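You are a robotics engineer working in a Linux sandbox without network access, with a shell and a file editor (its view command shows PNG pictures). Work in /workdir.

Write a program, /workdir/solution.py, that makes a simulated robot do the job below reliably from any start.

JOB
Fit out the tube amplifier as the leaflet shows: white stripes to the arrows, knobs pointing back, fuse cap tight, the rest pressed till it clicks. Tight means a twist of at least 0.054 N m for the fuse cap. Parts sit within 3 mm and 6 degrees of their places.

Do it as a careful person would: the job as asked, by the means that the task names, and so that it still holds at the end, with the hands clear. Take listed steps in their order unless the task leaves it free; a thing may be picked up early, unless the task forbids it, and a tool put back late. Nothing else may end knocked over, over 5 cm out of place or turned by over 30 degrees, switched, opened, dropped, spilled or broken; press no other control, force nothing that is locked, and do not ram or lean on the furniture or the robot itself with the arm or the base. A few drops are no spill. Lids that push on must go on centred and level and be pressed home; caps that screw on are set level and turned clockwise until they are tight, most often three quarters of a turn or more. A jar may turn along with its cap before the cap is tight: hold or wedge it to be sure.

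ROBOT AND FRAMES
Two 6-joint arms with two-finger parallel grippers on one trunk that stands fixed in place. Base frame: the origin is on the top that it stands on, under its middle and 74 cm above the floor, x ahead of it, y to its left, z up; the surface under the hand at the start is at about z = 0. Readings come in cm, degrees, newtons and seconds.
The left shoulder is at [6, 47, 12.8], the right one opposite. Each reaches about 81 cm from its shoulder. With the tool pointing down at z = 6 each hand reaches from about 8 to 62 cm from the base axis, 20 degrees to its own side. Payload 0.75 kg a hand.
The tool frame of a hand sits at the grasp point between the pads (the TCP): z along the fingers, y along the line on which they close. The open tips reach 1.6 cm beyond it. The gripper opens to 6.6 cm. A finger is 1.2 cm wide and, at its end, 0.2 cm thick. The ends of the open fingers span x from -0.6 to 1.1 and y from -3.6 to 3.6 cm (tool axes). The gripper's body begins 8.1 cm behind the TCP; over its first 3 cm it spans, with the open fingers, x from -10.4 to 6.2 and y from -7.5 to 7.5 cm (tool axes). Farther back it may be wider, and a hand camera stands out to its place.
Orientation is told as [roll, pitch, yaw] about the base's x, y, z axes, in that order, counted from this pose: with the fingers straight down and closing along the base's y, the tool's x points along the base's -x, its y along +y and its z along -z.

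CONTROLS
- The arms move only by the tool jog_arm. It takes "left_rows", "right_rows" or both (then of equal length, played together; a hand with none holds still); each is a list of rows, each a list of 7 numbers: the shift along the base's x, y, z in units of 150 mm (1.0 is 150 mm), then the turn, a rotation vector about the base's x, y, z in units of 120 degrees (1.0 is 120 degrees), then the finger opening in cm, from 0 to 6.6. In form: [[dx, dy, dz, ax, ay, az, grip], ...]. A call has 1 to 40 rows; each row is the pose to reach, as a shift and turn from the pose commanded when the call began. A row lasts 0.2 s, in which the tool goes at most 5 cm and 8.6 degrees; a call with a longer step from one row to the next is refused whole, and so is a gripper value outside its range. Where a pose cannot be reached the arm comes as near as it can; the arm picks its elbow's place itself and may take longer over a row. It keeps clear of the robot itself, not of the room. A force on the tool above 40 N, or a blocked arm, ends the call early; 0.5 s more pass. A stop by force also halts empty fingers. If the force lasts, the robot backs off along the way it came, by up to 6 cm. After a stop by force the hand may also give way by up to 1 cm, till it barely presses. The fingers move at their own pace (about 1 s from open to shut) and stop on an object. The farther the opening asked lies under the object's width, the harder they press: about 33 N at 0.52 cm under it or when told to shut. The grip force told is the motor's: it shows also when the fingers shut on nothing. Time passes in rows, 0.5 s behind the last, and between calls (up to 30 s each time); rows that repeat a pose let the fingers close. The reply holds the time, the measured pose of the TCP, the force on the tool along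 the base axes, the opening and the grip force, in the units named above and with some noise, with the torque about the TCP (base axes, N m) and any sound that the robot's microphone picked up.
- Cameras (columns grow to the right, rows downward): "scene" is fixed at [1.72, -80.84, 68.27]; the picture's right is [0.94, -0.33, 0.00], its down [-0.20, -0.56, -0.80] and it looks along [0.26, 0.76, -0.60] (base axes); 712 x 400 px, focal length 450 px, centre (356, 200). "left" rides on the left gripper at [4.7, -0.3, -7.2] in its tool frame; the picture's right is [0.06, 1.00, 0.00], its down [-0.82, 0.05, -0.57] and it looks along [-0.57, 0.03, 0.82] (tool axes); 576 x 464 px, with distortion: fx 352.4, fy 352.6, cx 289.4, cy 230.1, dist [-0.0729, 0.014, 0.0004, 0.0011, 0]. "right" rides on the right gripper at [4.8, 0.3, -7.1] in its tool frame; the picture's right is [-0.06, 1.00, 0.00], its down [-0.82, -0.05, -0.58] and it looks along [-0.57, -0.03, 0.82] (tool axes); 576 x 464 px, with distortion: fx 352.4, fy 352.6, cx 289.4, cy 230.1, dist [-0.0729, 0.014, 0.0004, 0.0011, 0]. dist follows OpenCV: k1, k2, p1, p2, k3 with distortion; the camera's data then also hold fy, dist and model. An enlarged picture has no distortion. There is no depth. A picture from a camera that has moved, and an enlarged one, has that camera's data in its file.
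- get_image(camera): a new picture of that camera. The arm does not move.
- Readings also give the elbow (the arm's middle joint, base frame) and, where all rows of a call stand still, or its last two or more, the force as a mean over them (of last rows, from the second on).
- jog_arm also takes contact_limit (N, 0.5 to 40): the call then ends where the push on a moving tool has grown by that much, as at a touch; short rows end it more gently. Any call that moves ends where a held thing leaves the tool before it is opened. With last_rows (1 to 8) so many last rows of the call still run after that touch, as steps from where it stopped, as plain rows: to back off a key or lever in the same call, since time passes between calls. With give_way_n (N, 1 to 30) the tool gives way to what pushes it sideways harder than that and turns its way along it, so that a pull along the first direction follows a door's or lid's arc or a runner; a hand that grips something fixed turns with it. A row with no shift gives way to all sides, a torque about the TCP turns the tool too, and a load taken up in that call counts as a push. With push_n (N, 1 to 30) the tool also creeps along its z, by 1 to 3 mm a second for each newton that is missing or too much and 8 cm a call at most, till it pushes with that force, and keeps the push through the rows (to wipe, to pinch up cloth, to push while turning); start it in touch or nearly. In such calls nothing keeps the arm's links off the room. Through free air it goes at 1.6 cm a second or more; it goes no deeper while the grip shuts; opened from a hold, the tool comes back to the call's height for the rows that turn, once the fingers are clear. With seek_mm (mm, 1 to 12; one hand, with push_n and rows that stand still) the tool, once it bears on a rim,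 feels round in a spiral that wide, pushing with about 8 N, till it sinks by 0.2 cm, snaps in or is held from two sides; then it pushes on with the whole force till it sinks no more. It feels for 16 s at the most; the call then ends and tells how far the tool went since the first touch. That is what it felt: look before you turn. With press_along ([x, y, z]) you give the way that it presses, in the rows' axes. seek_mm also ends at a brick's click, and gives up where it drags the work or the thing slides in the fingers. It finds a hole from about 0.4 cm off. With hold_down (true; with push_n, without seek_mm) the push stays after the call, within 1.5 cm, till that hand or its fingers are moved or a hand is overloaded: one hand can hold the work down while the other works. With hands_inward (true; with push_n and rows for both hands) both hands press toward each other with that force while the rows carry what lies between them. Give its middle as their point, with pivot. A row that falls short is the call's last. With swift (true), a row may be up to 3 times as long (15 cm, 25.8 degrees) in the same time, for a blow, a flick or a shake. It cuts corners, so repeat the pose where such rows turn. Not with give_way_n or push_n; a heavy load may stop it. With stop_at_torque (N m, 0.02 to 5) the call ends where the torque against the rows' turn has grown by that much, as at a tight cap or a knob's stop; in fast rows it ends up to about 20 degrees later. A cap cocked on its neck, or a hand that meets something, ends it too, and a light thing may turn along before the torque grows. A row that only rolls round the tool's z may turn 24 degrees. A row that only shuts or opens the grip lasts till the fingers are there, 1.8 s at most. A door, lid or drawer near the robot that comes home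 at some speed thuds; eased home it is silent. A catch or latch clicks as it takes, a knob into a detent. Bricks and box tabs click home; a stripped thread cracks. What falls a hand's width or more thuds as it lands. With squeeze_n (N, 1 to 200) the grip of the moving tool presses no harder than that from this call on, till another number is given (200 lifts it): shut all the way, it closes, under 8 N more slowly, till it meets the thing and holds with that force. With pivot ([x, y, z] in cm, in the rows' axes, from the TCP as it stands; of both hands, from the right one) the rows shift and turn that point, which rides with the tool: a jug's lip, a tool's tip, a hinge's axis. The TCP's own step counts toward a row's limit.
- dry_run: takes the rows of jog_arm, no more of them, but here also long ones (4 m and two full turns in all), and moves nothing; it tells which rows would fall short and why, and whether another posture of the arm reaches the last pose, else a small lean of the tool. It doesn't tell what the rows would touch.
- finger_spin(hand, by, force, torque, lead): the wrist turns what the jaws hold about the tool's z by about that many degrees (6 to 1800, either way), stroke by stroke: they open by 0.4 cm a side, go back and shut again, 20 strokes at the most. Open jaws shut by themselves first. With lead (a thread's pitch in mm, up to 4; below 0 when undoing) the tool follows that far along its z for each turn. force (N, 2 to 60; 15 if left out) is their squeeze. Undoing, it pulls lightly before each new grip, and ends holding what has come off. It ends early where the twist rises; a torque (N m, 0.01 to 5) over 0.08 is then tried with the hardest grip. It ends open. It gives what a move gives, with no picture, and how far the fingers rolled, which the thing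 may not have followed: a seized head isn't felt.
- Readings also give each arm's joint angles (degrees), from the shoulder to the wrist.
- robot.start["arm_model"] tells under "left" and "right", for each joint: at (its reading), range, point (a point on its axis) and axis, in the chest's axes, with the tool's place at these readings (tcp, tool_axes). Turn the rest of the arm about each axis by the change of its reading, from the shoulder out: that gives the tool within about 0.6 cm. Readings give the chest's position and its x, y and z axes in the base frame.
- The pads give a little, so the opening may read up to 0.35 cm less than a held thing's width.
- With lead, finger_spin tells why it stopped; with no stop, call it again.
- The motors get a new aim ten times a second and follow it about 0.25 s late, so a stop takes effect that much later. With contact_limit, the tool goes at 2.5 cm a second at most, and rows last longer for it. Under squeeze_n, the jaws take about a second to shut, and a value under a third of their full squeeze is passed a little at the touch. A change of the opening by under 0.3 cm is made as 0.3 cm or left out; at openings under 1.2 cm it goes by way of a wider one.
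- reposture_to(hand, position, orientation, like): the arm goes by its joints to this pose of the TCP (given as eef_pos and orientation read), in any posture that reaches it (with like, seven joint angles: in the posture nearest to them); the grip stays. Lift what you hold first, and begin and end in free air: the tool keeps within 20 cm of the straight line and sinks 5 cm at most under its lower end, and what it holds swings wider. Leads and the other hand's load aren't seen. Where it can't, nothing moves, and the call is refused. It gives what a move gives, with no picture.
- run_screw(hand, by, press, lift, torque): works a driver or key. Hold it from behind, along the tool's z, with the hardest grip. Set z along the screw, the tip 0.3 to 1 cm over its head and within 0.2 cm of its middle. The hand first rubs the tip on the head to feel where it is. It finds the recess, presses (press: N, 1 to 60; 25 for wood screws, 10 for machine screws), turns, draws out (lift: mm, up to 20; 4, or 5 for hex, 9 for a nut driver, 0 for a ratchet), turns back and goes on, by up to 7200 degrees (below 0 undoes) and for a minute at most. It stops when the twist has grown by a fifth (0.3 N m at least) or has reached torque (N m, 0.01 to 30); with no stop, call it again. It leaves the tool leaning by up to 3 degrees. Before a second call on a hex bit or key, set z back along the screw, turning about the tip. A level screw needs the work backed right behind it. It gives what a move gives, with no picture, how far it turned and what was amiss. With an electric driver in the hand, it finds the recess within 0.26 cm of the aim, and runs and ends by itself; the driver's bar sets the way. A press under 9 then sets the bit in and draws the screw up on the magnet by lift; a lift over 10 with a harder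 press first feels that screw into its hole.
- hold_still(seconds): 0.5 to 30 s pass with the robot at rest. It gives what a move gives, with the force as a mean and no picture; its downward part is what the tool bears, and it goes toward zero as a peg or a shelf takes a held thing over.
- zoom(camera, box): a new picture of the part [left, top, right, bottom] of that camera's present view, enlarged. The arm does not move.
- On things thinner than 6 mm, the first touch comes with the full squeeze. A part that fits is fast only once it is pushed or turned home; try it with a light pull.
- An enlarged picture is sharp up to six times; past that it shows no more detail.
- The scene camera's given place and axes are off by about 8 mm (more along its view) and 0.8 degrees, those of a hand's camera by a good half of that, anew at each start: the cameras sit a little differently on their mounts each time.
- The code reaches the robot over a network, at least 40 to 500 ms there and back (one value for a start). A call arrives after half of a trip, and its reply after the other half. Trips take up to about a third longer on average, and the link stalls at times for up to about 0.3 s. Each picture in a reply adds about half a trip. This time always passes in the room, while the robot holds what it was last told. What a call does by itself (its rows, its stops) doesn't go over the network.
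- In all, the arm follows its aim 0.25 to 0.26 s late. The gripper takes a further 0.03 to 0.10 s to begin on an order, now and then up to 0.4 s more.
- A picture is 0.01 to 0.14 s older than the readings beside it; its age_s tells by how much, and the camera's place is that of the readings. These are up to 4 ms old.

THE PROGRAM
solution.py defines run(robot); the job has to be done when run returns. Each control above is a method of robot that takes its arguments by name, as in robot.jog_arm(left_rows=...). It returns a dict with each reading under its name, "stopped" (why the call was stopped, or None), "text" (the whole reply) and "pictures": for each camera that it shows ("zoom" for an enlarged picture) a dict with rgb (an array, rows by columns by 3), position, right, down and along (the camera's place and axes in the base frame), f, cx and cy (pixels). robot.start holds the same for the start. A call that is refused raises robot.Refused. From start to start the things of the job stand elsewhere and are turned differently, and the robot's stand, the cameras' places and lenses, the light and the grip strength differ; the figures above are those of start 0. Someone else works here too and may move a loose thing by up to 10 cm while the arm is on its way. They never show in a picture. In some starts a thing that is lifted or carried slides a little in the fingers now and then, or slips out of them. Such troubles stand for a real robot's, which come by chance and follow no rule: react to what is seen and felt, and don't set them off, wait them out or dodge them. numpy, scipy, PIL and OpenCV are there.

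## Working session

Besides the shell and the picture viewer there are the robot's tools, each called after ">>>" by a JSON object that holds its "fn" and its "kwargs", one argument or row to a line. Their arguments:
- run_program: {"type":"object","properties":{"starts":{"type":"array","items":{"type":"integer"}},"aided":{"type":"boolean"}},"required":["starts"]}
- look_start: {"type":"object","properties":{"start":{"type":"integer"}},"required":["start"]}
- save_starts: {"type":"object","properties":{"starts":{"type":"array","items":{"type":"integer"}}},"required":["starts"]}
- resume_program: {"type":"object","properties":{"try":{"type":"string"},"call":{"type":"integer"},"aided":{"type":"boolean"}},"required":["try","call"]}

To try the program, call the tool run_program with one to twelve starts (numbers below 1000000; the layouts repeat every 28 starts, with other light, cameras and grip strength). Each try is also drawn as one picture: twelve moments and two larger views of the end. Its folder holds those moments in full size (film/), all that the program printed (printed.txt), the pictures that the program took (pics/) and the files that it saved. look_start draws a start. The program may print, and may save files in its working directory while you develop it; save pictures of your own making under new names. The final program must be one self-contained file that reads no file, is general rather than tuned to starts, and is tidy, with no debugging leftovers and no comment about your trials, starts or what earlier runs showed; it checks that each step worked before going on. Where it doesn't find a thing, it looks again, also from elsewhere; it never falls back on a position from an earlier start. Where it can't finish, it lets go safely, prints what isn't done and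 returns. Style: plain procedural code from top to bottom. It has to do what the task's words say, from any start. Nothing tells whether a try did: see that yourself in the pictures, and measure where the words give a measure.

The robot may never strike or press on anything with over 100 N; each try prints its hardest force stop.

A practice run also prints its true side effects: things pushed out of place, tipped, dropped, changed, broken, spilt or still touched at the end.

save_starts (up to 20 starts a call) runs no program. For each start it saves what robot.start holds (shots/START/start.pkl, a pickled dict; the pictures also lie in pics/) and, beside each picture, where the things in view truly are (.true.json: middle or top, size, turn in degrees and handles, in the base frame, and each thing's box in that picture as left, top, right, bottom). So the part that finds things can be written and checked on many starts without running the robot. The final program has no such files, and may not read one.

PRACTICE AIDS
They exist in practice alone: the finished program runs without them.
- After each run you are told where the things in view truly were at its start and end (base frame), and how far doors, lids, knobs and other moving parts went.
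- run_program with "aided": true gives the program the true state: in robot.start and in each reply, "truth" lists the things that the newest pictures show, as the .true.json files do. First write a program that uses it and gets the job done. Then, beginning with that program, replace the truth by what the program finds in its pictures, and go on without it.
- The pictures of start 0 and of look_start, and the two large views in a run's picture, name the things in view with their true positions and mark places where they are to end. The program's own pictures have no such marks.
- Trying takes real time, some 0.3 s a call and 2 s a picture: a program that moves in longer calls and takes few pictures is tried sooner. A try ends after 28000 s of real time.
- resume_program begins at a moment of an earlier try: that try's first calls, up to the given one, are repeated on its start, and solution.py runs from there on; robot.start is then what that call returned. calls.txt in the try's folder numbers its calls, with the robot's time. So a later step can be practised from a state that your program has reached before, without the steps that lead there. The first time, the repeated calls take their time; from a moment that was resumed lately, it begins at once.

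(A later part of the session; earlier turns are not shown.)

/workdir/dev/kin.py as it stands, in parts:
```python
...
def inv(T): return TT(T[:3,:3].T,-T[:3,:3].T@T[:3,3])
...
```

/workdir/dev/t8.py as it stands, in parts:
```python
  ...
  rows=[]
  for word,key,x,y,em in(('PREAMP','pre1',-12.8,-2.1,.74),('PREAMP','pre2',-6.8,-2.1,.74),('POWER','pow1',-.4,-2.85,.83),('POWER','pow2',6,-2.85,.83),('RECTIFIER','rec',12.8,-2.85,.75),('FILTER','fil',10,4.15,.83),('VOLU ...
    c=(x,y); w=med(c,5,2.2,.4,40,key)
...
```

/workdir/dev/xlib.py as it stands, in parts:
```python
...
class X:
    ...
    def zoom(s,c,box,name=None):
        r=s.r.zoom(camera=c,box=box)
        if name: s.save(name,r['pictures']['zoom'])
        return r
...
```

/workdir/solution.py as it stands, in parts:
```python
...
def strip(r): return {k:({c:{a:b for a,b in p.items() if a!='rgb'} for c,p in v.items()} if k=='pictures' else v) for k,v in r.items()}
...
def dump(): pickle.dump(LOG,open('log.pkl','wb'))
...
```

```bash
mkdir -p /workdir/src && cd /workdir && ls runs/008_start0/pics | sed -n '7,14p' && cat > src/01_geometry.py <<'E'
"""Fit out the tube amplifier with two arms and their hand cameras.

The arms are first calibrated on the lettering of the chassis and the table is surveyed. Each part is
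then found, picked up, passed to the other hand where reach or grasp ask for it, measured in the
fingers, pressed or screwed home and checked. Lengths are in cm, angles in radians, poses 4x4 matrices.
"""
import itertools

import cv2
import numpy as np
from scipy.spatial.transform import Rotation

DEG = np.pi / 180
X, Y, Z = 0, 1, 2
HANDS = ('left', 'right')
OTHER = {'left': 'right', 'right': 'left'}
RANDOM = np.random.default_rng(1)
cv2.setNumThreads(1)

world = {}  # all that is known about the robot and the table; filled in by begin()


class Setback(Exception):
    """A step did not work out; the message tells what was seen or felt."""


# ---------------------------------------------------------------- poses

def turn(axis, angle):
    """Rotation about a coordinate axis; an array of angles gives an array of poses."""
    angle = np.asarray(angle, float)
    pose = np.zeros(angle.shape + (4, 4)) + np.eye(4)
    i, j = (axis + 1) % 3, (axis + 2) % 3
    pose[..., i, i] = pose[..., j, j] = np.cos(angle)
    pose[..., j, i] = np.sin(angle)
    pose[..., i, j] = -np.sin(angle)
    return pose


def shift(x, y, z):
    offset = np.stack(np.broadcast_arrays(x, y, z), -1)
    pose = np.zeros(offset.shape[:-1] + (4, 4)) + np.eye(4)
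    pose[..., :3, 3] = offset
    return pose


def frame(rotation, origin):
    pose = np.zeros(np.shape(rotation)[:-2] + (4, 4)) + np.eye(4)
    pose[..., :3, :3] = rotation
    pose[..., :3, 3] = origin
    return pose


def inverse(pose):
    back = np.swapaxes(pose[..., :3, :3], -1, -2)
    return frame(back, -(back @ pose[..., :3, 3:])[..., 0])


def nudge(step):
    """Pose from six numbers: a rotation vector and a shift."""
    step = np.asarray(step, float)
    return frame(Rotation.from_rotvec(step[..., :3]).as_matrix(), step[..., 3:])


def rotation_vector(pose):
    return Rotation.from_matrix(pose[..., :3, :3]).as_rotvec()


def difference(a, b):
    """Rotation vector and shift, in base axes, that lead from pose a to pose b."""
    return np.concatenate([rotation_vector(b @ inverse(a)), b[..., :3, 3] - a[..., :3, 3]], -1)


def apply(pose, points):
    """Points (n, 3) carried by one pose or by each of an array of poses."""
    points = np.asarray(points, float)
    if points.ndim == 1:
        return pose[..., :3, :3] @ points + pose[..., :3, 3]
    return points @ np.swapaxes(pose[..., :3, :3], -1, -2) + pose[..., None, :3, 3]


def length(vectors):
    return np.sqrt(np.square(vectors).sum(-1))


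def unit(vectors):
    return vectors / np.maximum(length(vectors), 1e-9)[..., None]


def wrap(angle):
    return (angle + np.pi) % (2 * np.pi) - np.pi


def heading(vector):
    return np.arctan2(vector[..., Y], vector[..., X])


def angle_between(a, b):
    return np.arccos(np.clip((unit(a) * unit(b)).sum(-1), -1, 1))


def grid(*values):
    """All combinations of the values, as one flat array for each."""
    return [a.ravel() for a in np.meshgrid(*values, indexing='ij')]


def solve(residuals, size, rounds=6, outlier=2.0):
    """Robust Gauss-Newton fit of parameters with a unit normal prior; gives them and their covariance."""
    values = np.zeros(size)
    for _ in range(rounds):
        now = residuals(values)
        slope = np.array([residuals(values + 1e-3 * e) - now for e in np.eye(size)]).T / 1e-3
        weight = 1 / (1 + (now / outlier) ** 2)
        normal = slope.T @ (slope * weight[:, None]) + np.eye(size)
        values = values - np.linalg.solve(normal, slope.T @ (weight * now) + values)
    return values, np.linalg.inv(normal)


# ---------------------------------------------------------------- kinematics

UPPER_ARM, ELBOW_STEP, FOREARM, HAND_LENGTH = 30.0, 5.955, 30.0, 19.97
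SHOULDER = {'left': np.array([6, 47, 12.8]), 'right': np.array([6, -47, 12.8])}
JOINT_SIGN = {'left': np.array([-1, 1, 1, -1, 1, -1]), 'right': np.ones(6)}
JOINT_LOW = np.array([-150, -98, 16, -168, 12, -168]) * DEG
JOINT_HIGH = np.array([150, 66, 170, 168, 120, 168]) * DEG
JOINT_PLAY = np.array([0.25, 0.45, 0.6, 0.3, 0.2, 0.35]) * DEG
FINGERS_DOWN = turn(Y, np.pi)


def links(hand, q):
    """Poses of upper arm, forearm and tool as the motors would tell them."""
    upper = shift(*SHOULDER[hand]) @ turn(Z, q[..., 0]) @ turn(Y, q[..., 1])
    fore = upper @ shift(ELBOW_STEP, 0, UPPER_ARM) @ turn(Y, q[..., 2])
    wrist = fore @ shift(0, 0, FOREARM) @ turn(Z, q[..., 3]) @ turn(Y, q[..., 4]) @ turn(Z, q[..., 5])
    return upper, fore, wrist @ shift(0, 0, HAND_LENGTH)


def true_links(hand, q):
    arm = world[hand]
    return [arm['base'] @ link for link in links(hand, q + arm['offset'])]


def tool_pose(hand, q=None):
    """Where the tool truly is at these joint readings, or now."""
    return true_links(hand, world[hand]['q'] if q is None else q)[2]


def joints_for(hand, pose):
    """Joint readings that bring the tool truly to the pose, and whether they are within reach."""
    pose = inverse(world[hand]['base']) @ pose
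    wrist = pose[..., :3, 3] - HAND_LENGTH * pose[..., :3, 2] - SHOULDER[hand]
    upper, lean = np.hypot(UPPER_ARM, ELBOW_STEP), np.arctan2(ELBOW_STEP, UPPER_ARM)
    cosine = (length(wrist) ** 2 - upper ** 2 - FOREARM ** 2) / (2 * upper * FOREARM)
    bend = np.arccos(np.clip(cosine, -1, 1))
    waist = heading(wrist)
    shoulder = (np.arctan2(length(wrist[..., :2]), wrist[..., Z]) - lean
                - np.arctan2(FOREARM * np.sin(bend), upper + FOREARM * np.cos(bend)))
    rest = turn(Y, -shoulder - bend - lean) @ turn(Z, -waist) @ pose
    q = np.stack([waist, shoulder, bend + lean, heading(rest[..., :3, 2]), np.arccos(np.clip(rest[..., 2, 2], -1, 1)),
                  np.arctan2(rest[..., 2, 1], -rest[..., 2, 0])], -1) - world[hand]['offset']
    return q, (joint_margin(q) > 0) & (cosine < np.cos(12 * DEG))


def joint_margin(q):
    return np.minimum(q - JOINT_LOW, JOINT_HIGH - q).min(-1)


def refine_joints(hand, q, told, precision):
    """Sharpen coarse joint readings with the finer tool pose that is told beside them."""
    def residuals(step):
        return difference(links(hand, q + step * 0.3 * DEG)[2], told) / np.repeat(precision, 3)
    return q + solve(residuals, 6, rounds=2, outlier=1e6)[0] * 0.3 * DEG


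E
cat > src/02_space.py <<'E'
# ---------------------------------------------------------------- room to move

OPEN = 6.6
FINGER_TIP = 1.6
BODY_BALLS = np.array([(0, y, -9.5, 1.9) for y in range(-6, 7, 2)] + [
    (5, 0, -8.4, 1.3), (3, 0, -9.2, 1.3), (-8.8, -0.8, -11.3, 2.9), (-8.8, 0.8, -11.3, 2.9), (-5, 0, -12.5, 2),
    (0, 0, -12.5, 3.3), (0, 0, -16.5, 3)], float)
UPPER_BALLS = np.array([(0, 0, z, 5.5) for z in (6, 12, 18, 24, 29)], float)
FORE_BALLS = np.array([(0, 0, 0, 5.5), (0, 0, 6, 5), (0, 0, 11, 4), (0, 0, 16, 4), (0, 0, 21, 4), (0, 0, 25, 4),
                       (0, 0, 30, 4.2)], float)


def finger_balls(opening):
    """Both fingers as balls (x, y, z, radius) in the tool frame."""
    height = np.array([0.15, 0.55, 1.1, 1.8, 2.7, 3.9, 5.3, 6.8, 8.4])
    radius = np.array([0.15, 0.22, 0.32, 0.45, 0.6, 0.78, 0.95, 0.95, 0.9])
    across = np.minimum(0.6 + 0.33 * height, 2.75) - radius
    return np.vstack([np.c_[rail * across, side * (opening / 2 + 0.08 * height + radius), FINGER_TIP - height, radius]
                      [:4 if rail == 0 else None] for side in (-1, 1) for rail in (-1, 0, 1)])


def gripper_balls(opening):
    return np.vstack([finger_balls(opening), BODY_BALLS])


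def carry(pose, balls):
    """Balls carried by one pose or by each of an array of poses."""
    centres = apply(pose, balls[:, :3])
    return np.concatenate([centres, np.broadcast_to(balls[:, 3:], centres.shape[:-1] + (1,))], -1)


def arm_balls(hand, q=None, opening=None, load=None):
    """An arm as balls in the base frame, the gripper's (and its load's) first."""
    upper, fore, tool = true_links(hand, world[hand]['q'] if q is None else q)
    front = gripper_balls(world[hand]['width'] if opening is None else opening)
    front = front if load is None else np.vstack([front, load])
    return np.concatenate([carry(tool, front), carry(fore, FORE_BALLS), carry(upper, UPPER_BALLS)], -2)


def box(pose, half):
    return {'pose': pose, 'into': inverse(pose), 'half': np.array(half, float), 'round': False}


def cylinder(pose, radius, low, high):
    return dict(box(pose @ shift(0, 0, (low + high) / 2), (radius, radius, (high - low) / 2)), round=True)


def distance_to(solid, points):
    """Signed distance of points from a box or cylinder."""
    local = np.abs(points @ solid['into'][:3, :3].T + solid['into'][:3, 3])
    if solid['round']:
        local[..., X] = np.hypot(local[..., X], local[..., Y])
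        local[..., Y] = -1e3
    local -= solid['half']
    x, y, z = local[..., X], local[..., Y], local[..., Z]
    outside = np.sqrt(np.maximum(x, 0) ** 2 + np.maximum(y, 0) ** 2 + np.maximum(z, 0) ** 2)
    return outside + np.minimum(np.maximum(np.maximum(x, y), z), 0)


def gap_to_solids(balls, solids, enough=4.0):
    """Least distance of each set of balls from the solids; more than `enough` is not told apart."""
    gap = np.full(balls.shape[:-1], enough)
    centres, radius = balls[..., :3].reshape(-1, 3), balls[..., 3].ravel()
    lowest = centres[:, Z] - radius - enough
    for solid in solids:
        extent = np.abs(solid['pose'][:3, :3]) @ solid['half']
        near = np.flatnonzero(lowest < solid['pose'][Z, 3] + extent[Z])
        for axis in (X, Y):
            near = near[np.abs(centres[near, axis] - solid['pose'][axis, 3]) < extent[axis] + radius[near] + enough]
        gap.flat[near] = np.minimum(gap.flat[near], distance_to(solid, centres[near]) - radius[near])
    return gap.min(-1)


def gap_between(a, b):
    """Least distance between sets of balls; leading dimensions broadcast."""
    a, b = a.astype(np.float32), b.astype(np.float32)
    square = (np.square(a[..., :3]).sum(-1)[..., None] + np.square(b[..., :3]).sum(-1)[..., None, :]
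              - 2 * a[..., :3] @ np.swapaxes(b[..., :3], -1, -2))
    return (np.sqrt(np.maximum(square, 0)) - a[..., 3, None] - b[..., None, :, 3]).min((-1, -2))


def robot_stand():
    """The arms' pedestals and the post between them."""
    solids = [cylinder(np.eye(4), 4.8, 0, 5), cylinder(shift(0, 0, 5) @ turn(Y, -35 * DEG), 3.8, 0, 60)]
    for x, y, _ in SHOULDER.values():
        solids += [cylinder(shift(x, y, 0), 10.2, 0, 1), cylinder(shift(x, y, 0), 6.5, 0, 17)]
    return solids


def surroundings(without=()):
    """Everything on the table as boxes and cylinders, leaving out the given parts."""
    solids = robot_stand() + world['fixtures']
    for part in world['parts']:
        if part['holder'] is None and not any(part is other for other in without):
            solids += part_solids(part['kind'], part['pose'])
    return solids


def load_of(hand):
    """The held part as balls in the tool frame, if there is one."""
    for part in world['parts']:
        if part['holder'] == hand:
            return carry(part['in_tool'], part_balls(part['kind']))
    return None


def clearance(hand, q, solids, opening=None, load=None, other=True):
    """Least distance of an arm from the solids, the table, itself and the other arm, for each row of q."""
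    gaps = []
    for some in np.array_split(q.reshape(-1, 6), q.size // 1200 + 1):
        balls = arm_balls(hand, some, opening, load)
        front = balls[:, :-len(FORE_BALLS) - len(UPPER_BALLS)]
        gap = np.minimum(gap_to_solids(balls, solids), (balls[..., Z] - balls[..., 3]).min(-1))
        gap = np.minimum(gap, 62 - (np.abs(balls[..., Y]) + balls[..., 3]).max(-1))
        gap = np.minimum(gap, gap_between(front, balls[:, -len(FORE_BALLS) - len(UPPER_BALLS):][:, [2, 3, 4, 7, 8, 9, 10]]))
        if other:
            gap = np.minimum(gap, gap_between(balls, arm_balls(OTHER[hand], load=load_of(OTHER[hand]))))
        gaps.append(gap)
    return np.concatenate(gaps).reshape(q.shape[:-1])


E
cat > src/03_motion.py <<'E'
# ---------------------------------------------------------------- motion

def take_readings(reply):
    """Note where the arms are, and on which side of its play each joint has come to rest."""
    for hand in HANDS:
        arm = world[hand]
        q = np.array(reply[hand + '_joint angles'])[[0, 1, 3, 4, 5, 6]] * DEG * JOINT_SIGN[hand]
        told = frame(Rotation.from_euler('xyz', reply[hand + '_orientation'], degrees=True).as_matrix()
                     @ FINGERS_DOWN[:3, :3], reply[hand + '_eef_pos'])
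        arm['q'] = refine_joints(hand, q, told, (0.05 * DEG, 0.01))
        arm['width'] = reply[hand + '_width']
        arm['force'] = np.array(reply[hand + '_force'])
    return reply


def jog(hand, path, **options):
    """Command a list of joint positions, each joint leading by its play in the way that it goes."""
    arm = world[hand]
    start, lead = arm['q'], arm['lead']
    aims, leads = [], []
    for before, q in zip([start] + list(path), path):
        lead = np.clip(lead + (q - before) * 8, -JOINT_PLAY, JOINT_PLAY)
        aims.append(q + lead)
    steps = difference(links(hand, start + arm['lead'])[2], links(hand, np.array(aims))[2])
    rows = np.c_[steps[:, 3:] / 15, steps[:, :3] / (120 * DEG), np.full(len(steps), arm['grip'])]
    reply = take_readings(world['robot'].jog_arm(**{hand + '_rows': rows.tolist()}, **options))
    arm['lead'] = np.clip(aims[-1] - arm['q'], -JOINT_PLAY, JOINT_PLAY)
    return reply


def in_steps(hand, start, goal, stride):
    """Joint positions on the straight way from start (left out) to goal, at most a stride of the tool apart."""
    fine = start + (goal - start) * np.linspace(0, 1, 21)[:, None]
    tools = links(hand, fine)[2]
    steps = difference(tools[:-1], tools[1:])
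    count = int(20 * max(length(steps[:, 3:]).max() / stride, length(steps[:, :3]).max() / (6.5 * DEG))) + 1
    return start + (goal - start) * np.linspace(0, 1, count + 1)[1:, None]


def follow(hand, corners, stride=3.5):
    """Go through the joint positions in straight lines; a stop on the way is a setback."""
    for corner in corners:
        for _ in range(8):
            path = in_steps(hand, world[hand]['q'], corner, stride)
            reply = jog(hand, list(path[:24]) + [path[:24][-1]])
            if reply['stopped']:
                raise Setback(f"the {hand} arm was stopped: {reply['stopped']}")
            if len(path) <= 24:
                break
        if np.abs(world[hand]['q'] - corner).max() > 6 * DEG:
            raise Setback(f'the {hand} arm fell short of its aim')


def way_is_clear(hand, corners, solids, margin):
    """Whether the straight lines through these joint positions keep the margin."""
    path = np.vstack([in_steps(hand, a, b, 1.5) for a, b in zip(corners, corners[1:])])
    load = load_of(hand)
    return all(clearance(hand, some, solids, load=load).min() > margin for some in (path[::5], path))


def find_way(hand, start, goal, margin=1.5):
    """Corners of a free way between two joint positions: straight, over the top, or round about."""
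    solids = surroundings()
    margin = min(margin, 0.8 * clearance(hand, np.array([start, goal]), solids, load=load_of(hand)).min() - 0.02)
    rise = np.array([0, -1, 0, 0, 0, 0]) * DEG
    ways = [[]] + [[(start + goal) / 2 + rise * by] for by in (8, 18)]
    ways += [[start + rise * by, goal + rise * by] for by in (10, 20, 35)]
    for spread in np.linspace(10, 45, 70) * DEG:
        middle = (start + goal) / 2 + rise * 20 + RANDOM.normal(0, spread, 6) * [1, 0.5, 0.7, 0.7, 0.5, 0.7]
        ways.append([[middle], [start + rise * 10, middle], [middle, goal + rise * 10],
                     [start + rise * 10, middle, goal + rise * 10]][len(ways) % 4])
    for way in ways:
        way = [np.clip(q, JOINT_LOW, JOINT_HIGH) for q in way] + [goal]
        if way_is_clear(hand, [start] + way, solids, margin):
            return way
    return None


def travel(hand, goal):
    """Go to a joint position round whatever is in the way; the other arm makes room if it has to."""
    way = find_way(hand, world[hand]['q'], goal)
    if way is None and np.abs(world[OTHER[hand]]['q'] - REST).max() > 5 * DEG and goal is not REST:
        travel(OTHER[hand], REST)
        way = find_way(hand, world[hand]['q'], goal)
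    if way is None:
        raise Setback(f'there is no free way for the {hand} arm')
    follow(hand, way)


def line_to(hand, goal, stride):
    """Joint positions that lead the tool in a straight line from where it is to a pose."""
    start = tool_pose(hand)
    step = difference(start, goal)
    count = int(max(length(step[3:]) / stride, length(step[:3]) / (5 * DEG))) + 1
    share = np.linspace(0, 1, count + 1)[1:, None]
    poses = frame(nudge(step * share)[:, :3, :3] @ start[:3, :3], start[:3, 3] + step[3:] * share)
    path = joints_for(hand, poses)[0]
    if np.abs(np.diff(np.vstack([world[hand]['q'], path]), axis=0)).max() > 35 * DEG:
        raise Setback(f'the {hand} arm cannot go straight there')
    return list(path)


def glide(hand, goal, stride=1.5, **options):
    """Move the tool in a straight line."""
    path = line_to(hand, goal, stride)
    return jog(hand, path + path[-1:], **options)


def settle(hand, goal, within=0.06, point=(0, 0, 0), tries=6):
    """Correct the tool's pose until a point that rides with it is where it should be; gives what is left."""
    for remaining in range(tries, -1, -1):
        now = tool_pose(hand)
        off = max(length(apply(goal, point) - apply(now, point)), 5 * length(difference(now, goal)[:3]))
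        if off < within or remaining == 0:
            return off
        glide(hand, goal)


def set_fingers(hand, opening, **options):
    """Open or shut the fingers and wait for them; gives the width that they reach."""
    world[hand]['grip'] = float(np.clip(opening, 0, OPEN))
    jog(hand, [world[hand]['q']] * 3, **options)
    return world[hand]['width']


REST = np.array([0, -40, 110, 0, 100, 0]) * DEG


E
cat > src/04_pictures.py <<'E'
# ---------------------------------------------------------------- pictures

def told_camera_pose(picture):
    axes = np.array([picture['right'], picture['down'], picture['along']]).T
    return frame(Rotation.from_matrix(axes).as_matrix(), picture['position'])


def camera_pose(hand, q):
    return tool_pose(hand, q) @ world[hand]['mount']


def project(picture, points, pose=None):
    """Pixels at which points in the base frame appear."""
    pose = picture['pose'] if pose is None else pose
    local = (np.asarray(points) - pose[:3, 3]) @ pose[:3, :3]
    depth = np.maximum(local[..., Z], 0.01)
    x, y = local[..., X] / depth, local[..., Y] / depth
    if 'dist' in picture:
        k1, k2, p1, p2, _ = picture['dist']
        square = np.minimum(x * x + y * y, 3)
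        radial = 1 + k1 * square + k2 * square ** 2
        x, y = (x * radial + 2 * p1 * x * y + p2 * (square + 2 * x * x),
                y * radial + 2 * p2 * x * y + p1 * (square + 2 * y * y))
    return np.stack([picture['cx'] + picture['f'] * x, picture['cy'] + picture.get('fy', picture['f']) * y], -1)


def inside(picture, pixels, border=1):
    height, width = picture['rgb'].shape[:2]
    return ((pixels[..., 0] >= border) & (pixels[..., 0] < width - 1 - border)
            & (pixels[..., 1] >= border) & (pixels[..., 1] < height - 1 - border))


def sample(image, pixels):
    """Image values at an array of pixel positions."""
    flat = np.clip(pixels, -9, 9999).reshape(-1, 2).astype(np.float32)
    padded = np.resize(flat, (len(flat) // 1024 + 1, 1024, 2))
    values = cv2.remap(image, padded, None, cv2.INTER_LINEAR, borderMode=cv2.BORDER_REPLICATE)
    return values.reshape((-1,) + image.shape[2:])[:len(flat)].reshape(pixels.shape[:-1] + image.shape[2:])


def take_picture(hand, around=None, radius=None):
    """A picture from a hand's camera, enlarged about a ball of the given centre and radius if there is one."""
    arm = world[hand]
    if around is None:
        picture = world['robot'].get_image(camera=hand)['pictures'][hand]
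    else:
        pose = camera_pose(hand, arm['q'])
        size = np.array(arm['lens']['rgb'].shape[1::-1])
        half = np.clip(arm['lens']['f'] * radius / length(around - pose[:3, 3]) / size[1], 1 / 12, 1 / 2) * size
        middle = np.clip(project(arm['lens'], around, pose), half, size - half)
        corners = np.r_[middle - half, middle + half].round().astype(int).tolist()
        picture = world['robot'].zoom(camera=hand, box=corners)['pictures']['zoom']
    told = told_camera_pose(picture) @ inverse(arm['told_mount'])
    picture = dict(picture, hand=hand, q=refine_joints(hand, arm['q'], told, (0.01 * DEG, 0.01)))
    picture['stance'] = {h: (world[h]['q'], world[h]['width']) for h in HANDS}
    picture['pose'] = camera_pose(hand, picture['q'])
    return picture


def cameras_looking(target, distance, slant, azimuth, roll):
    """Camera poses that have the target a little above the picture's middle, clear of the fingers."""
    return (shift(*target) @ turn(Z, azimuth) @ turn(Y, slant) @ shift(0, 0, distance) @ turn(Y, np.pi)
            @ turn(Z, roll) @ turn(X, -8 * DEG))


def viewpoints(hand, cameras, margin=2.0, other=True):
    """Those of the camera poses that the hand can take: their indices and joint positions."""
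    q, ok = joints_for(hand, cameras @ inverse(world[hand]['mount']))
    index = np.flatnonzero(ok)
    index = index[clearance(hand, q[index], surroundings(), OPEN, load_of(hand), other) > margin]
    return index, q[index]


E
cat > src/05_chassis.py <<'E'
# ---------------------------------------------------------------- the chassis
# Its frame lies on the table under its middle, x along it and y towards the back, where the transformers are.

DECK = 5.2
SOCKET_TOP = DECK + 1.35
OCTAL_SOCKETS = [(10, 7), (12.8, 0), (-0.4, 0), (6, 0)]
PREAMP_SOCKETS = [(-12.8, 0), (-6.8, 0)]
SHAFTS = [(-11.5, -6.4), (-4, -6.4)]
FUSE_HOLDER, PILOT_POST = (11.2, -6.6), (4, -6.6)
LABELS = [('PREAMP', -12.85, -2.1, 0.73), ('PREAMP', -6.825, -2.1, 0.73), ('POWER', -0.42, -2.79, 0.83),
          ('POWER', 5.97, -2.79, 0.83), ('RECTIFIER', 12.75, -2.79, 0.75), ('FILTER', 9.98, 4.225, 0.825),
          ('VOLUME', -11.54, -8.99, 0.833), ('TONE', -4.025, -8.99, 0.833), ('PILOT', 3.985, -8.99, 0.833),
          ('FUSE', 11.19, -8.99, 0.833)]
LETTER_WIDTH = dict(A=72, C=72, E=66, F=61, I=27, L=61, M=83, N=72, O=77, P=66, R=72, S=66, T=61, U=72, V=66, W=94)
PLAN_SCALE = 20  # pixels per cm in the drawing of the deck


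def lettering(word):
    """A word in bold capitals, 100 pixels to the em."""
    letters = []
    for letter in word:
        image = cv2.putText(np.zeros((130, 130), np.uint8), letter, (15, 100), cv2.FONT_HERSHEY_SIMPLEX, 3, 255, 15)
        x, y, w, h = cv2.boundingRect(image)
        side = 1 if letter in 'ATVW' else 7 if letter == 'I' else 5
        letters.append(np.pad(cv2.resize(image[y:y + h, x:x + w], (LETTER_WIDTH[letter] - 2 * side, 69)),
                              ((0, 0), (side, side))))
    return cv2.GaussianBlur(np.hstack(letters), (0, 0), 3)


def draw_deck():
    """The light marks on the deck from above; columns run along x and rows against y."""
    size = (32 * PLAN_SCALE + 1, 20 * PLAN_SCALE + 1)
    plan = np.zeros(size[::-1], np.uint8)

    def pixel(points):
        return np.array(points) * [PLAN_SCALE, -PLAN_SCALE] + [16 * PLAN_SCALE, 10 * PLAN_SCALE]

    def fill(points, shade=255):
        cv2.fillConvexPoly(plan, (pixel(points) * 16).round().astype(np.int32), shade, cv2.LINE_AA, 4)

    def disc(centre, radius, shade):
        angles = np.arange(0, 360, 10) * DEG
        fill(np.add(centre, (radius - 0.03) * np.c_[np.cos(angles), np.sin(angles)]), shade)

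    for word, x, y, em in LABELS:
        text, scale = lettering(word), em * PLAN_SCALE / 100
        place = np.c_[scale * np.eye(2), pixel((x, y)) - scale * (np.array(text.shape[::-1]) - 1) / 2]
        np.maximum(plan, cv2.warpAffine(text, place, size), out=plan)
    for (x, y), angle in itertools.product(SHAFTS, range(-120, 121, 30)):
        half, near, far = (0.04, 1.87, 2.2) if angle else (0.09, 1.84, 2.59)
        tick = [(-half, near, 0), (half, near, 0), (half, far, 0), (-half, far, 0)]
        fill(apply(shift(x - 0.015, y, 0) @ turn(Z, angle * DEG), tick)[:, :2])
    for x, y in OCTAL_SOCKETS:
        fill([(x - 0.33, y - 2.36), (x + 0.33, y - 2.36), (x, y - 1.79)])
        disc((x, y), 1.64, 230)
        disc((x, y), 0.48, 0)
        for angle in (22.5 + 45 * np.arange(8)) * DEG:
            disc((x + 0.8725 * np.cos(angle), y + 0.8725 * np.sin(angle)), 0.137, 0)
    for centre in PREAMP_SOCKETS:
        disc(centre, 1.23, 130)
        disc(centre, 0.7, 0)
    return cv2.GaussianBlur(plan.astype(np.float32), (0, 0), 0.9)


def deck_marks(plan):
    """Pieces of the drawing that can be found again in pictures: their places and their patterns."""
    spots = [(x, y, DECK, 0.4 * em * len(word) if len(word) < 9 else 2.2, 0.4) for word, x, y, em in LABELS]
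    spots += [(x, y, SOCKET_TOP, 1.15, 1.15) for x, y in OCTAL_SOCKETS]
    for x, y in SHAFTS:
        spots += [(x, y + 2.1, DECK, 1.35, 0.65), (x - 1.95, y, DECK, 0.45, 1.35), (x + 1.95, y, DECK, 0.45, 1.35)]
    marks = []
    for x, y, z, half_x, half_y in spots:
        size = (2 * int(half_x * PLAN_SCALE) + 1, 2 * int(half_y * PLAN_SCALE) + 1)
        marks.append((np.array([x, y, z]), cv2.getRectSubPix(plan, size, ((16 + x) * PLAN_SCALE, (10 - y) * PLAN_SCALE))))
    return marks


def from_above(picture, image, plane, half_size, scale, pose=None):
    """The image as seen square on to a plane, and which of its pixels are in the picture."""
    columns, rows = np.meshgrid(np.arange(-half_size[0], half_size[0] + 1), np.arange(half_size[1], -half_size[1] - 1, -1))
    pixels = project(picture, apply(plane, np.stack([columns, rows, 0 * rows], -1) / scale), pose)
    return sample(image, pixels), inside(picture, pixels)


def peak(scores):
    """Highest score and its position (column, row), to a fraction of a pixel; None on the border."""
    row, column = np.unravel_index(scores.argmax(), scores.shape)
    if not (0 < row < scores.shape[0] - 1 and 0 < column < scores.shape[1] - 1):
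        return scores.max(), None
    sides = np.array([scores[row, column - 1:column + 2], scores[row - 1:row + 2, column]])
    bend = np.minimum(sides[:, 0] - 2 * sides[:, 1] + sides[:, 2], -1e-9)
    return scores.max(), np.array([column, row]) + 0.5 * (sides[:, 0] - sides[:, 2]) / bend


def match_marks(picture, camera, search):
    """Marks of the deck and the pixels at which they are seen, for a camera pose in the chassis frame."""
    grey = picture['rgb'].astype(np.float32).mean(2)
    reach = int(search * PLAN_SCALE)
    places, pixels = [], []
    for place, pattern in world['marks']:
        half = np.array(pattern.shape[::-1]) // 2 + reach
        if not inside(picture, project(picture, place, camera), -search * picture['f'] / 25):
            continue
        patch, seen = from_above(picture, grey, shift(*place), half, PLAN_SCALE, camera)
        scores = cv2.matchTemplate(patch, pattern, cv2.TM_CCOEFF_NORMED)
        scores[cv2.matchTemplate(1 - seen.astype(np.float32), np.ones_like(pattern), cv2.TM_CCORR) > 0.5] = 0
        score, at = peak(scores)
        if score > 0.62 and at is not None:
            places.append(place)
            pixels.append(project(picture, place + np.r_[(at - reach) * [1, -1], 0] / PLAN_SCALE, camera))
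    return np.reshape(places, (-1, 3)), np.reshape(pixels, (-1, 2))


def fit_camera(picture, camera, places, pixels, doubt, noise):
    """The camera pose that explains the marks' pixels best, within a doubt (angle, distance) of the given one."""
    scale = np.repeat(doubt, 3)
    step = solve(lambda s: (project(picture, places, camera @ nudge(s * scale)) - pixels).ravel() / noise, 6)[0]
    return camera @ nudge(step * scale)


def read_marks(picture, camera, searches=(2.5, 0.8, 0.3)):
    """Close in on the deck's marks from a rough camera pose: gives the pose, the marks and their pixels."""
    for search in searches:
        places, pixels = match_marks(picture, camera, search)
        if len(places) < 4:
            return None
        misses = pixels - project(picture, places, camera)
        agree = length(misses[:, None] - misses) < 0.04 * picture['f']
        agree = agree[agree.sum(1).argmax()]
        noise = (0.4 + search) * picture['f'] / 350
        camera = fit_camera(picture, camera, places[agree], pixels[agree], (3 * DEG, 2), noise)
    good = length(pixels - project(picture, places, camera)) < 1.2 * picture['f'] / 350
    return (camera, places[good], pixels[good]) if good.sum() >= 4 else None


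def guess_chassis(picture):
    """The best match of the deck's drawing, turned every way, with the picture: score and pose."""
    scale, half = 2.5, np.array([75, 75])
    pose = picture['pose']
    middle = pose[:3, 3] + pose[:3, 2] * (DECK - pose[Z, 3]) / min(pose[Z, 2], -0.3)
    red, _, blue = cv2.split(cv2.GaussianBlur(picture['rgb'].astype(np.float32), (0, 0), 1.5))
    plane = shift(middle[X], middle[Y], DECK + 0.7)
    light, seen = from_above(picture, np.log(blue + 10), plane, half, scale)
    cool = from_above(picture, np.log((blue + 10) / (red + 10)), plane, half, scale)[0]
    light = (cv2.GaussianBlur(light, (0, 0), 1) - cv2.GaussianBlur(light, (0, 0), 6)) * seen
    cool = (np.clip(cool, -0.5, 0.1) + 0.2) * seen
    plan = cv2.GaussianBlur(world['plan'], (0, 0), PLAN_SCALE / scale)
    best = (-np.inf, None)
    for angle in np.arange(0, 360, 5) * DEG:
        place = cv2.getRotationMatrix2D((16 * PLAN_SCALE, 10 * PLAN_SCALE), angle / DEG, scale / PLAN_SCALE)
        place[:, 2] += (50 - 16 * PLAN_SCALE, 50 - 10 * PLAN_SCALE)
        drawn, outline = (cv2.warpAffine(image, place, (101, 101)) for image in (plan, np.ones_like(plan)))
        drawn = (drawn - cv2.GaussianBlur(drawn, (0, 0), 6)) * outline
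        scores = (cv2.matchTemplate(light, drawn / np.abs(drawn).sum(), cv2.TM_CCORR)
                  + 0.5 * cv2.matchTemplate(cool, outline / outline.sum(), cv2.TM_CCORR))
        score, at = peak(scores)
        if at is not None and score > best[0]:
            x, y = (at + 50 - half) * [1, -1] / scale
            best = (score, shift(middle[X] + x, middle[Y] + y, 0) @ turn(Z, angle))
    return best


def find_chassis(pictures):
    """The chassis' pose from whichever of the pictures shows most of its marks, or None."""
    best, most = None, 7
    for picture in pictures:
        guess = guess_chassis(picture)[1]
        found = None if guess is None else read_marks(picture, inverse(guess) @ picture['pose'])
        if found is not None and len(found[1]) > most:
            best, most = level(picture['pose'] @ inverse(found[0]) @ shift(0, 0, DECK)), len(found[1])
    return best


def level(pose):
    """The nearest pose that stands flat on the table."""
    return shift(pose[X, 3], pose[Y, 3], 0) @ turn(Z, heading(pose[:3, X]))


def calibrate(sightings):
    """Fit joint offsets, camera mounts, arm bases and the chassis' place to the marks seen; gives the misfit."""
    doubts = [np.array([1, 1, 1, 3, 3, 3]) * DEG, np.array([0.6 * DEG] * 3 + [0.35, 0.35, 0.8]),
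              np.array([0.15 * DEG] * 3 + [0.1] * 3)]
    common_doubt, chassis_doubt = np.array([0.5 * DEG] * 2 + [0.5]), np.array([3 * DEG, 3, 3])
    chassis = world['chassis']

    def adopt(values):
        roll, pitch, height = values[36:39] * common_doubt
        for hand, own in zip(HANDS, values[:36].reshape(2, 3, 6) * doubts):
            arm, shoulder = world[hand], shift(*SHOULDER[hand])
            arm['offset'], arm['mount'] = own[0], arm['told_mount'] @ nudge(own[1])
            arm['base'] = nudge([roll, pitch, 0, 0, 0, height]) @ shoulder @ nudge(own[2]) @ inverse(shoulder)
        yaw, x, y = values[39:] * chassis_doubt
        world['chassis'] = chassis @ shift(x, y, 0) @ turn(Z, yaw)

    def residuals(values):
        adopt(values)
        misses = []
        for hand in HANDS:
            own = [sighting for sighting in sightings if sighting[0]['hand'] == hand]
            cameras = inverse(world['chassis']) @ camera_pose(hand, np.reshape([p['q'] for p, _, _ in own], (-1, 6)))
            misses += [(project(picture, places, camera) - pixels).ravel() * 350 / picture['f'] / 0.4
                       for (picture, places, pixels), camera in zip(own, cameras)]
        return np.concatenate(misses)

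    values = solve(residuals, 42, rounds=3, outlier=1e3)[0]
    values = solve(residuals, 42, rounds=4, start=values)[0]
    return 0.4 * np.percentile(np.abs(residuals(values)), 90)


def chassis_solids(chassis):
    solids = [box(chassis @ shift(0, 0, DECK / 2), (16, 10, DECK / 2)),
              box(chassis @ shift(-11.25, 6.9, 5.3), (3.9, 3, 5.3)), box(chassis @ shift(-0.4, 6.6, 6), (5, 3.3, 6))]
    posts = [(spot, 1.65, SOCKET_TOP) for spot in OCTAL_SOCKETS] + [(spot, 1.25, DECK + 0.8) for spot in PREAMP_SOCKETS]
    posts += [(spot, 0.35, DECK + 1.55) for spot in SHAFTS] + [(FUSE_HOLDER, 0.7, DECK + 2.05), (PILOT_POST, 0.6, DECK + 1)]
    return solids + [cylinder(chassis @ shift(x, y, 0), radius, DECK, top) for (x, y), radius, top in posts]


E
python3 - <<'E'
import re
p='/workdir/src/01_geometry.py'; s=open(p).read()
s=s.replace("def solve(residuals, size, rounds=6, outlier=2.0):","def solve(residuals, size, rounds=6, outlier=2.0, start=None):").replace("    values = np.zeros(size)\n","    values = np.zeros(size) if start is None else start\n")
open(p,'w').write(s)
E
```

```text
008_left.json
008_left.png
011_zoom.json
011_zoom.png
014_left.json
014_left.png
016_zoom.json
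016_zoom.png
```

```bash
cd /workdir && cat > src/06_setup.py <<'E'
# ---------------------------------------------------------------- getting ready

def begin(robot):
    """Start from the robot's own figures and from a table on which anything may stand."""
    world.clear()
    world.update(robot=robot, parts=[], plan=draw_deck())
    world['marks'] = deck_marks(world['plan'])
    world['fixtures'] = [box(shift(32, 0, 7), (26, 45, 7)), leaflet_solid(shift(40, 0, 0), 45)]
    for hand in HANDS:
        world[hand] = dict(base=np.eye(4), offset=np.zeros(6), lead=np.zeros(6), grip=OPEN,
                           lens=robot.start['pictures'][hand])
    take_readings(robot.start)
    for hand in HANDS:
        arm = world[hand]
        arm['mount'] = arm['told_mount'] = inverse(tool_pose(hand)) @ told_camera_pose(arm['lens'])


def leaflet_solid(foot, half_width):
    """The leaning leaflet, from the pose of its lower edge (x pointing away from the robot)."""
    return box(foot @ turn(Y, 35 * DEG) @ shift(1, 0, 16), (1, half_width, 16.5))


def look_down_on(hand, target, distance):
    """Bring a hand's camera over a place, as squarely as it can."""
    slant, azimuth, roll = grid(np.arange(0, 41, 10) * DEG, np.arange(0, 360, 45) * DEG, np.arange(0, 360, 20) * DEG)
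    index, q = viewpoints(hand, cameras_looking(target, distance, slant, azimuth, roll))
    if len(index) == 0:
        raise Setback(f'the {hand} camera cannot get over {np.round(target)}')
    travel(hand, q[np.argmin(8 * slant[index] + length(q - world[hand]['q']) + length(q - REST))])


def photograph_table(hand):
    side = np.sign(SHOULDER[hand][Y])
    pictures = []
    for x, y in ((24, 42), (46, 36), (46, 10), (26, 20), (26, 2), (6, 6), (6, 26)):
        look_down_on(hand, (x, side * y, 0), 37)
        pictures.append(take_picture(hand))
    travel(hand, REST)
    return pictures


def photograph_chassis(hand, count=8):
    """Pictures of the deck in postures that differ as much as they can."""
    slant, azimuth, roll, distance = RANDOM.uniform((0, 0, 0, 22), (52 * DEG, 2 * np.pi, 2 * np.pi, 36), (4000, 4)).T
    target = apply(world['chassis'], (0, -3, DECK))
    cameras = cameras_looking(target, distance, slant, azimuth, roll)
    cameras = cameras[apply(inverse(world['chassis']), cameras[:, :3, 3])[:, Y] < 8]
    q = viewpoints(hand, cameras, margin=4)[1]
    q = q[joint_margin(q) > 6 * DEG]
    weights, chosen = np.array([3, 2, 1.5, 1, 1.5, 0.7]), [q[0]]
    while len(chosen) < count:
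        chosen.append(q[length((q[:, None] - chosen) * weights).min(1).argmax()])
    pictures = []
    while chosen:
        travel(hand, chosen.pop(length(np.array(chosen) - world[hand]['q']).argmin()))
        pictures.append(take_picture(hand))
    travel(hand, REST)
    return pictures


def sightings_in(pictures):
    found = [(picture, read_marks(picture, inverse(world['chassis']) @ picture['pose'])) for picture in pictures]
    return [(picture, marks[1], marks[2]) for picture, marks in found if marks is not None]


def calibrate_on_chassis(overview):
    """Find the chassis and calibrate both arms on it; the overview pictures get their true poses."""
    world['chassis'] = find_chassis([p for p in overview if abs(p['pose'][Y, 3]) < 28 and p['pose'][X, 3] > 15])
    if world['chassis'] is None:
        raise Setback('the chassis is not to be seen')
    pictures = photograph_chassis('left') + photograph_chassis('right') + overview
    for _ in range(2):
        sightings = sightings_in(pictures)
        misfit = calibrate(sightings)
        for picture in pictures:
            picture['pose'] = camera_pose(picture['hand'], picture['q'])
    print(f'calibrated on {len(sightings)} pictures to {misfit:.2f} px')
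    return pictures


E
cat > dev/wrap.py <<'E'


# ======== development harness ========
import pickle, time, traceback, os
np.set_printoptions(precision=2, suppress=True, linewidth=200)
LOG=[]; NOTES={}
def _strip(r): return {k:({c:{a:b for a,b in p.items() if a!='rgb'} for c,p in v.items()} if k=='pictures' else v) for k,v in r.items()}
class Proxy:
    def __init__(s,robot):
        s._r=robot; s.start=robot.start; s.Refused=robot.Refused; LOG.append(('start',{},_strip(robot.start))); s.truth={}
        s._note(robot.start)
    def _note(s,r): s.last=r
    def __getattr__(s,name):
        def call(**kw):
            try: r=getattr(s._r,name)(**kw)
            except s.Refused as e:
                print('REFUSED',name,str(e)[:300]); LOG.append((name,kw,str(e))); raise
            LOG.append((name,kw,_strip(r))); s._note(r)
            if name not in('get_image','zoom','dry_run'):
                extra=[l for l in r['text'].split('\n') if l.strip() and not l.startswith(('left_','right_','chest','time_s','right joints','left joints'))]
                if extra or r['stopped']: print(f'  [{len(LOG)-1} {name}]',r['stopped'],' | '.join(extra)[:400])
            return r
        return call
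def _clean(x):
    if isinstance(x,dict): return {k:_clean(v) for k,v in x.items() if k not in('robot','plan','marks') and not (isinstance(v,np.ndarray) and v.size>20000)}
    if isinstance(x,(list,tuple)): return [_clean(v) for v in x]
    return x
_main=globals().get('experiment') or run
def run(robot):
    t=time.process_time()
    try: _main(Proxy(robot))
    except Exception: print(traceback.format_exc()[-1500:])
    finally:
        pickle.dump((LOG,_clean(world),_clean(NOTES)),open('log.pkl','wb')); print('calls',len(LOG),'cpu %.0f'%(time.process_time()-t))
E
cat > dev/build.sh <<'E'
#!/bin/bash
# build.sh [experiment.py|-]  (no argument: the final program)
cd /workdir
cat src/*.py > dev/lib.py
if [ -z "$1" ]; then cp dev/lib.py solution.py; elif [ "$1" = "-" ]; then cat dev/lib.py dev/wrap.py > solution.py; else cat dev/lib.py "$1" dev/wrap.py > solution.py; fi
python3 -c "import ast;ast.parse(open('solution.py').read())" && wc -l solution.py
E
chmod +x dev/build.sh
cat > dev/e4.py <<'E'
def experiment(robot):
    begin(robot)
    for h in HANDS: travel(h,REST)
    ov=photograph_table('left')+photograph_table('right')
    pics=calibrate_on_chassis(ov)
    T={}
    for e in LOG:
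        if isinstance(e[2],dict):
            for t in e[2].get('truth') or []:
                if not any(k[0]==t['name'] and length(np.array(k[1])-t['centre'])<1 for k in T): T[t['name'],tuple(t['centre'])]=t
    ch=[t for t in T.values() if 'chassis' in t['name']][0]
    print('chassis',world['chassis'][:2,3],heading(world['chassis'][:3,0])/DEG,ch['centre'],ch['yaw'],len(T))
    NOTES['truth']=list(T.values())
    lf=[t for t in T.values() if 'leaflet' in t['name']][0]
    world['fixtures']=chassis_solids(world['chassis'])+[box(shift(32,0,0),(30,60,5)),leaflet_solid(shift(lf['centre'][0]-11,0,0),45)]
    for h in HANDS:
        ts=[t for t in T.values() if max(t['size'])<13 and (t['centre'][1]>0)==(h=='left')]
        ts.sort(key=lambda t:heading(np.array(t['centre'])-SHOULDER[h]))
        for t in ts:
            try:
                look_down_on(h,t['centre'],20); take_picture(h,np.array(t['centre']),max(t['size'])/2+2)
                NOTES.setdefault('close',[]).append((len(LOG)-1,t))
            except Setback as e: print(e)
        travel(h,REST)
    errs=[]
    h='right'
    for k in range(6):
        G=shift(RANDOM.uniform(20,30),RANDOM.uniform(-35,-10),RANDOM.uniform(18,22))@turn(Z,RANDOM.uniform(0,2))@FINGERS_DOWN
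        travel(h,joints_for(h,G)[0]); e=[]
        for i in range(5): e.append(settle(h,G,tries=min(i,1)))
        print('settle',np.array(e))
E
dev/build.sh dev/e4.py
```

```text
858 solution.py
```

>>> {"fn": "run_program", "kwargs": {
  "starts": [0,3],
  "aided": true
}}

```text
start 0: the program ran to its end; ended at 0 s after 0 calls; force stops 0; side effects: none; picture: runs/011_start0/film.png
truly, at the start (base frame, cm): amplifier chassis middle [26.2, -7.9, 5.9], turned -90.0 degrees; filter capacitor middle [3.2, 14.8, 1.8], turned 171.0 degrees; brown-based rectifier tube middle [29.6, 37.3, 2.1], turned -75.0 degrees; black-based power tube middle [44.5, 12.7, 1.6], turned 1.0 degrees; black-based power tube middle [43.8, -3.6, 1.6], turned -173.0 degrees; small preamp tube middle [23.8, 42.3, 1.0], turned 7.0 degrees; small preamp tube middle [42.8, 29.4, 1.0], turned 47.0 degrees; tube shield middle [27.4, -33.0, 1.4], turned 84.0 degrees; tube shield middle [37.3, -44.6, 1.4], turned -74.0 degrees; fuse cap middle [18.7, -37.1, 1.4], turned 50.0 degrees; pilot lamp jewel middle [4.3, -12.3, 0.9], turned 55.0 degrees; pointer knob middle [41.9, -19.4, 1.0], turned 128.0 degrees; pointer knob middle [17.4, -30.4, 1.0], turned -108.0 degrees; drilled tube block middle [29.0, 24.5, 1.0], turned -90.0 degrees; amplifier leaflet middle [59.9, -2.6, 13.3], turned -89.0 degrees
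truly, at the end (base frame, cm): amplifier chassis middle [26.2, -7.9, 5.9], turned -90.0 degrees; filter capacitor middle [3.2, 14.8, 1.8], turned 171.0 degrees; brown-based rectifier tube middle [29.6, 37.3, 2.1], turned -75.0 degrees; black-based power tube middle [44.5, 12.7, 1.6], turned 1.0 degrees; black-based power tube middle [43.8, -3.6, 1.6], turned -173.0 degrees; small preamp tube middle [23.8, 42.3, 1.0], turned 7.0 degrees; small preamp tube middle [42.8, 29.4, 1.0], turned 47.0 degrees; tube shield middle [27.4, -33.0, 1.4], turned 84.0 degrees; tube shield middle [37.3, -44.6, 1.4], turned -74.0 degrees; fuse cap middle [18.7, -37.1, 1.4], turned 50.0 degrees; pilot lamp jewel middle [4.3, -12.3, 0.9], turned 55.0 degrees; pointer knob middle [41.9, -19.4, 1.0], turned 128.0 degrees; pointer knob middle [17.4, -30.4, 1.0], turned -108.0 degrees; drilled tube block middle [29.0, 24.5, 1.0], turned -90.0 degrees; amplifier leaflet middle [59.9, -2.6, 13.3], turned -89.0 degrees
Traceback (most recent call last):
  File "solution.py", line 855, in run
    try: _main(Proxy(robot))
         ~~~~~^^^^^^^^^^^^^^
  File "solution.py", line 796, in experiment
    for h in HANDS: travel(h,REST)
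                    ~~~~~~^^^^^^^^
  File "solution.py", line 381, in travel
    raise Setback(f'there is no free way for the {hand} arm')
<run_path>.Setback: there is no free way for the left arm

calls 1 cpu 0

start 3: the program ran to its end; ended at 0 s after 0 calls; force stops 0; side effects: none; picture: runs/011_start3/film.png
truly, at the start (base frame, cm): amplifier chassis middle [33.3, -12.3, 5.9], turned -179.0 degrees; glass fuse middle [26.5, 19.5, 2.0], turned -90.0 degrees; filter capacitor middle [55.4, 11.8, 1.8], turned -40.0 degrees; brown-based rectifier tube middle [43.7, 4.7, 2.1], turned 92.0 degrees; black-based power tube middle [23.4, 5.6, 1.6], turned 39.0 degrees; black-based power tube middle [47.5, 25.3, 1.6], turned 16.0 degrees; small preamp tube middle [24.7, 31.5, 1.0], turned 67.0 degrees; small preamp tube middle [32.3, 29.9, 1.0], turned 14.0 degrees; tube shield middle [29.4, -36.5, 1.4], turned 141.0 degrees; tube shield middle [34.9, -27.8, 1.4], turned 12.0 degrees; fuse cap middle [49.3, -45.1, 1.4], turned -161.0 degrees; pilot lamp jewel middle [36.8, -43.8, 0.9], turned -8.0 degrees; pointer knob middle [23.0, -27.3, 1.0], turned 12.0 degrees; pointer knob middle [44.7, -34.7, 1.0], turned -62.0 degrees; drilled tube block middle [34.0, 19.5, 1.0], turned -90.0 degrees; amplifier leaflet middle [65.9, -16.6, 13.3], turned -95.0 degrees
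truly, at the end (base frame, cm): amplifier chassis middle [33.3, -12.3, 5.9], turned -179.0 degrees; glass fuse middle [26.5, 19.5, 2.0], turned -90.0 degrees; filter capacitor middle [55.4, 11.8, 1.8], turned -40.0 degrees; brown-based rectifier tube middle [43.7, 4.7, 2.1], turned 92.0 degrees; black-based power tube middle [23.4, 5.6, 1.6], turned 39.0 degrees; black-based power tube middle [47.5, 25.3, 1.6], turned 16.0 degrees; small preamp tube middle [24.7, 31.5, 1.0], turned 67.0 degrees; small preamp tube middle [32.3, 29.9, 1.0], turned 14.0 degrees; tube shield middle [29.4, -36.5, 1.4], turned 141.0 degrees; tube shield middle [34.9, -27.8, 1.4], turned 12.0 degrees; fuse cap middle [49.3, -45.1, 1.4], turned -161.0 degrees; pilot lamp jewel middle [36.8, -43.8, 0.9], turned -8.0 degrees; pointer knob middle [23.0, -27.3, 1.0], turned 12.0 degrees; pointer knob middle [44.7, -34.7, 1.0], turned -62.0 degrees; drilled tube block middle [34.0, 19.5, 1.0], turned -90.0 degrees; amplifier leaflet middle [65.9, -16.6, 13.3], turned -95.0 degrees
Traceback (most recent call last):
  File "solution.py", line 855, in run
    try: _main(Proxy(robot))
         ~~~~~^^^^^^^^^^^^^^
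  File "solution.py", line 796, in experiment
    for h in HANDS: travel(h,REST)
                    ~~~~~~^^^^^^^^
  File "solution.py", line 381, in travel
    raise Setback(f'there is no free way for the {hand} arm')
<run_path>.Setback: there is no free way for the left arm

calls 1 cpu 0
```

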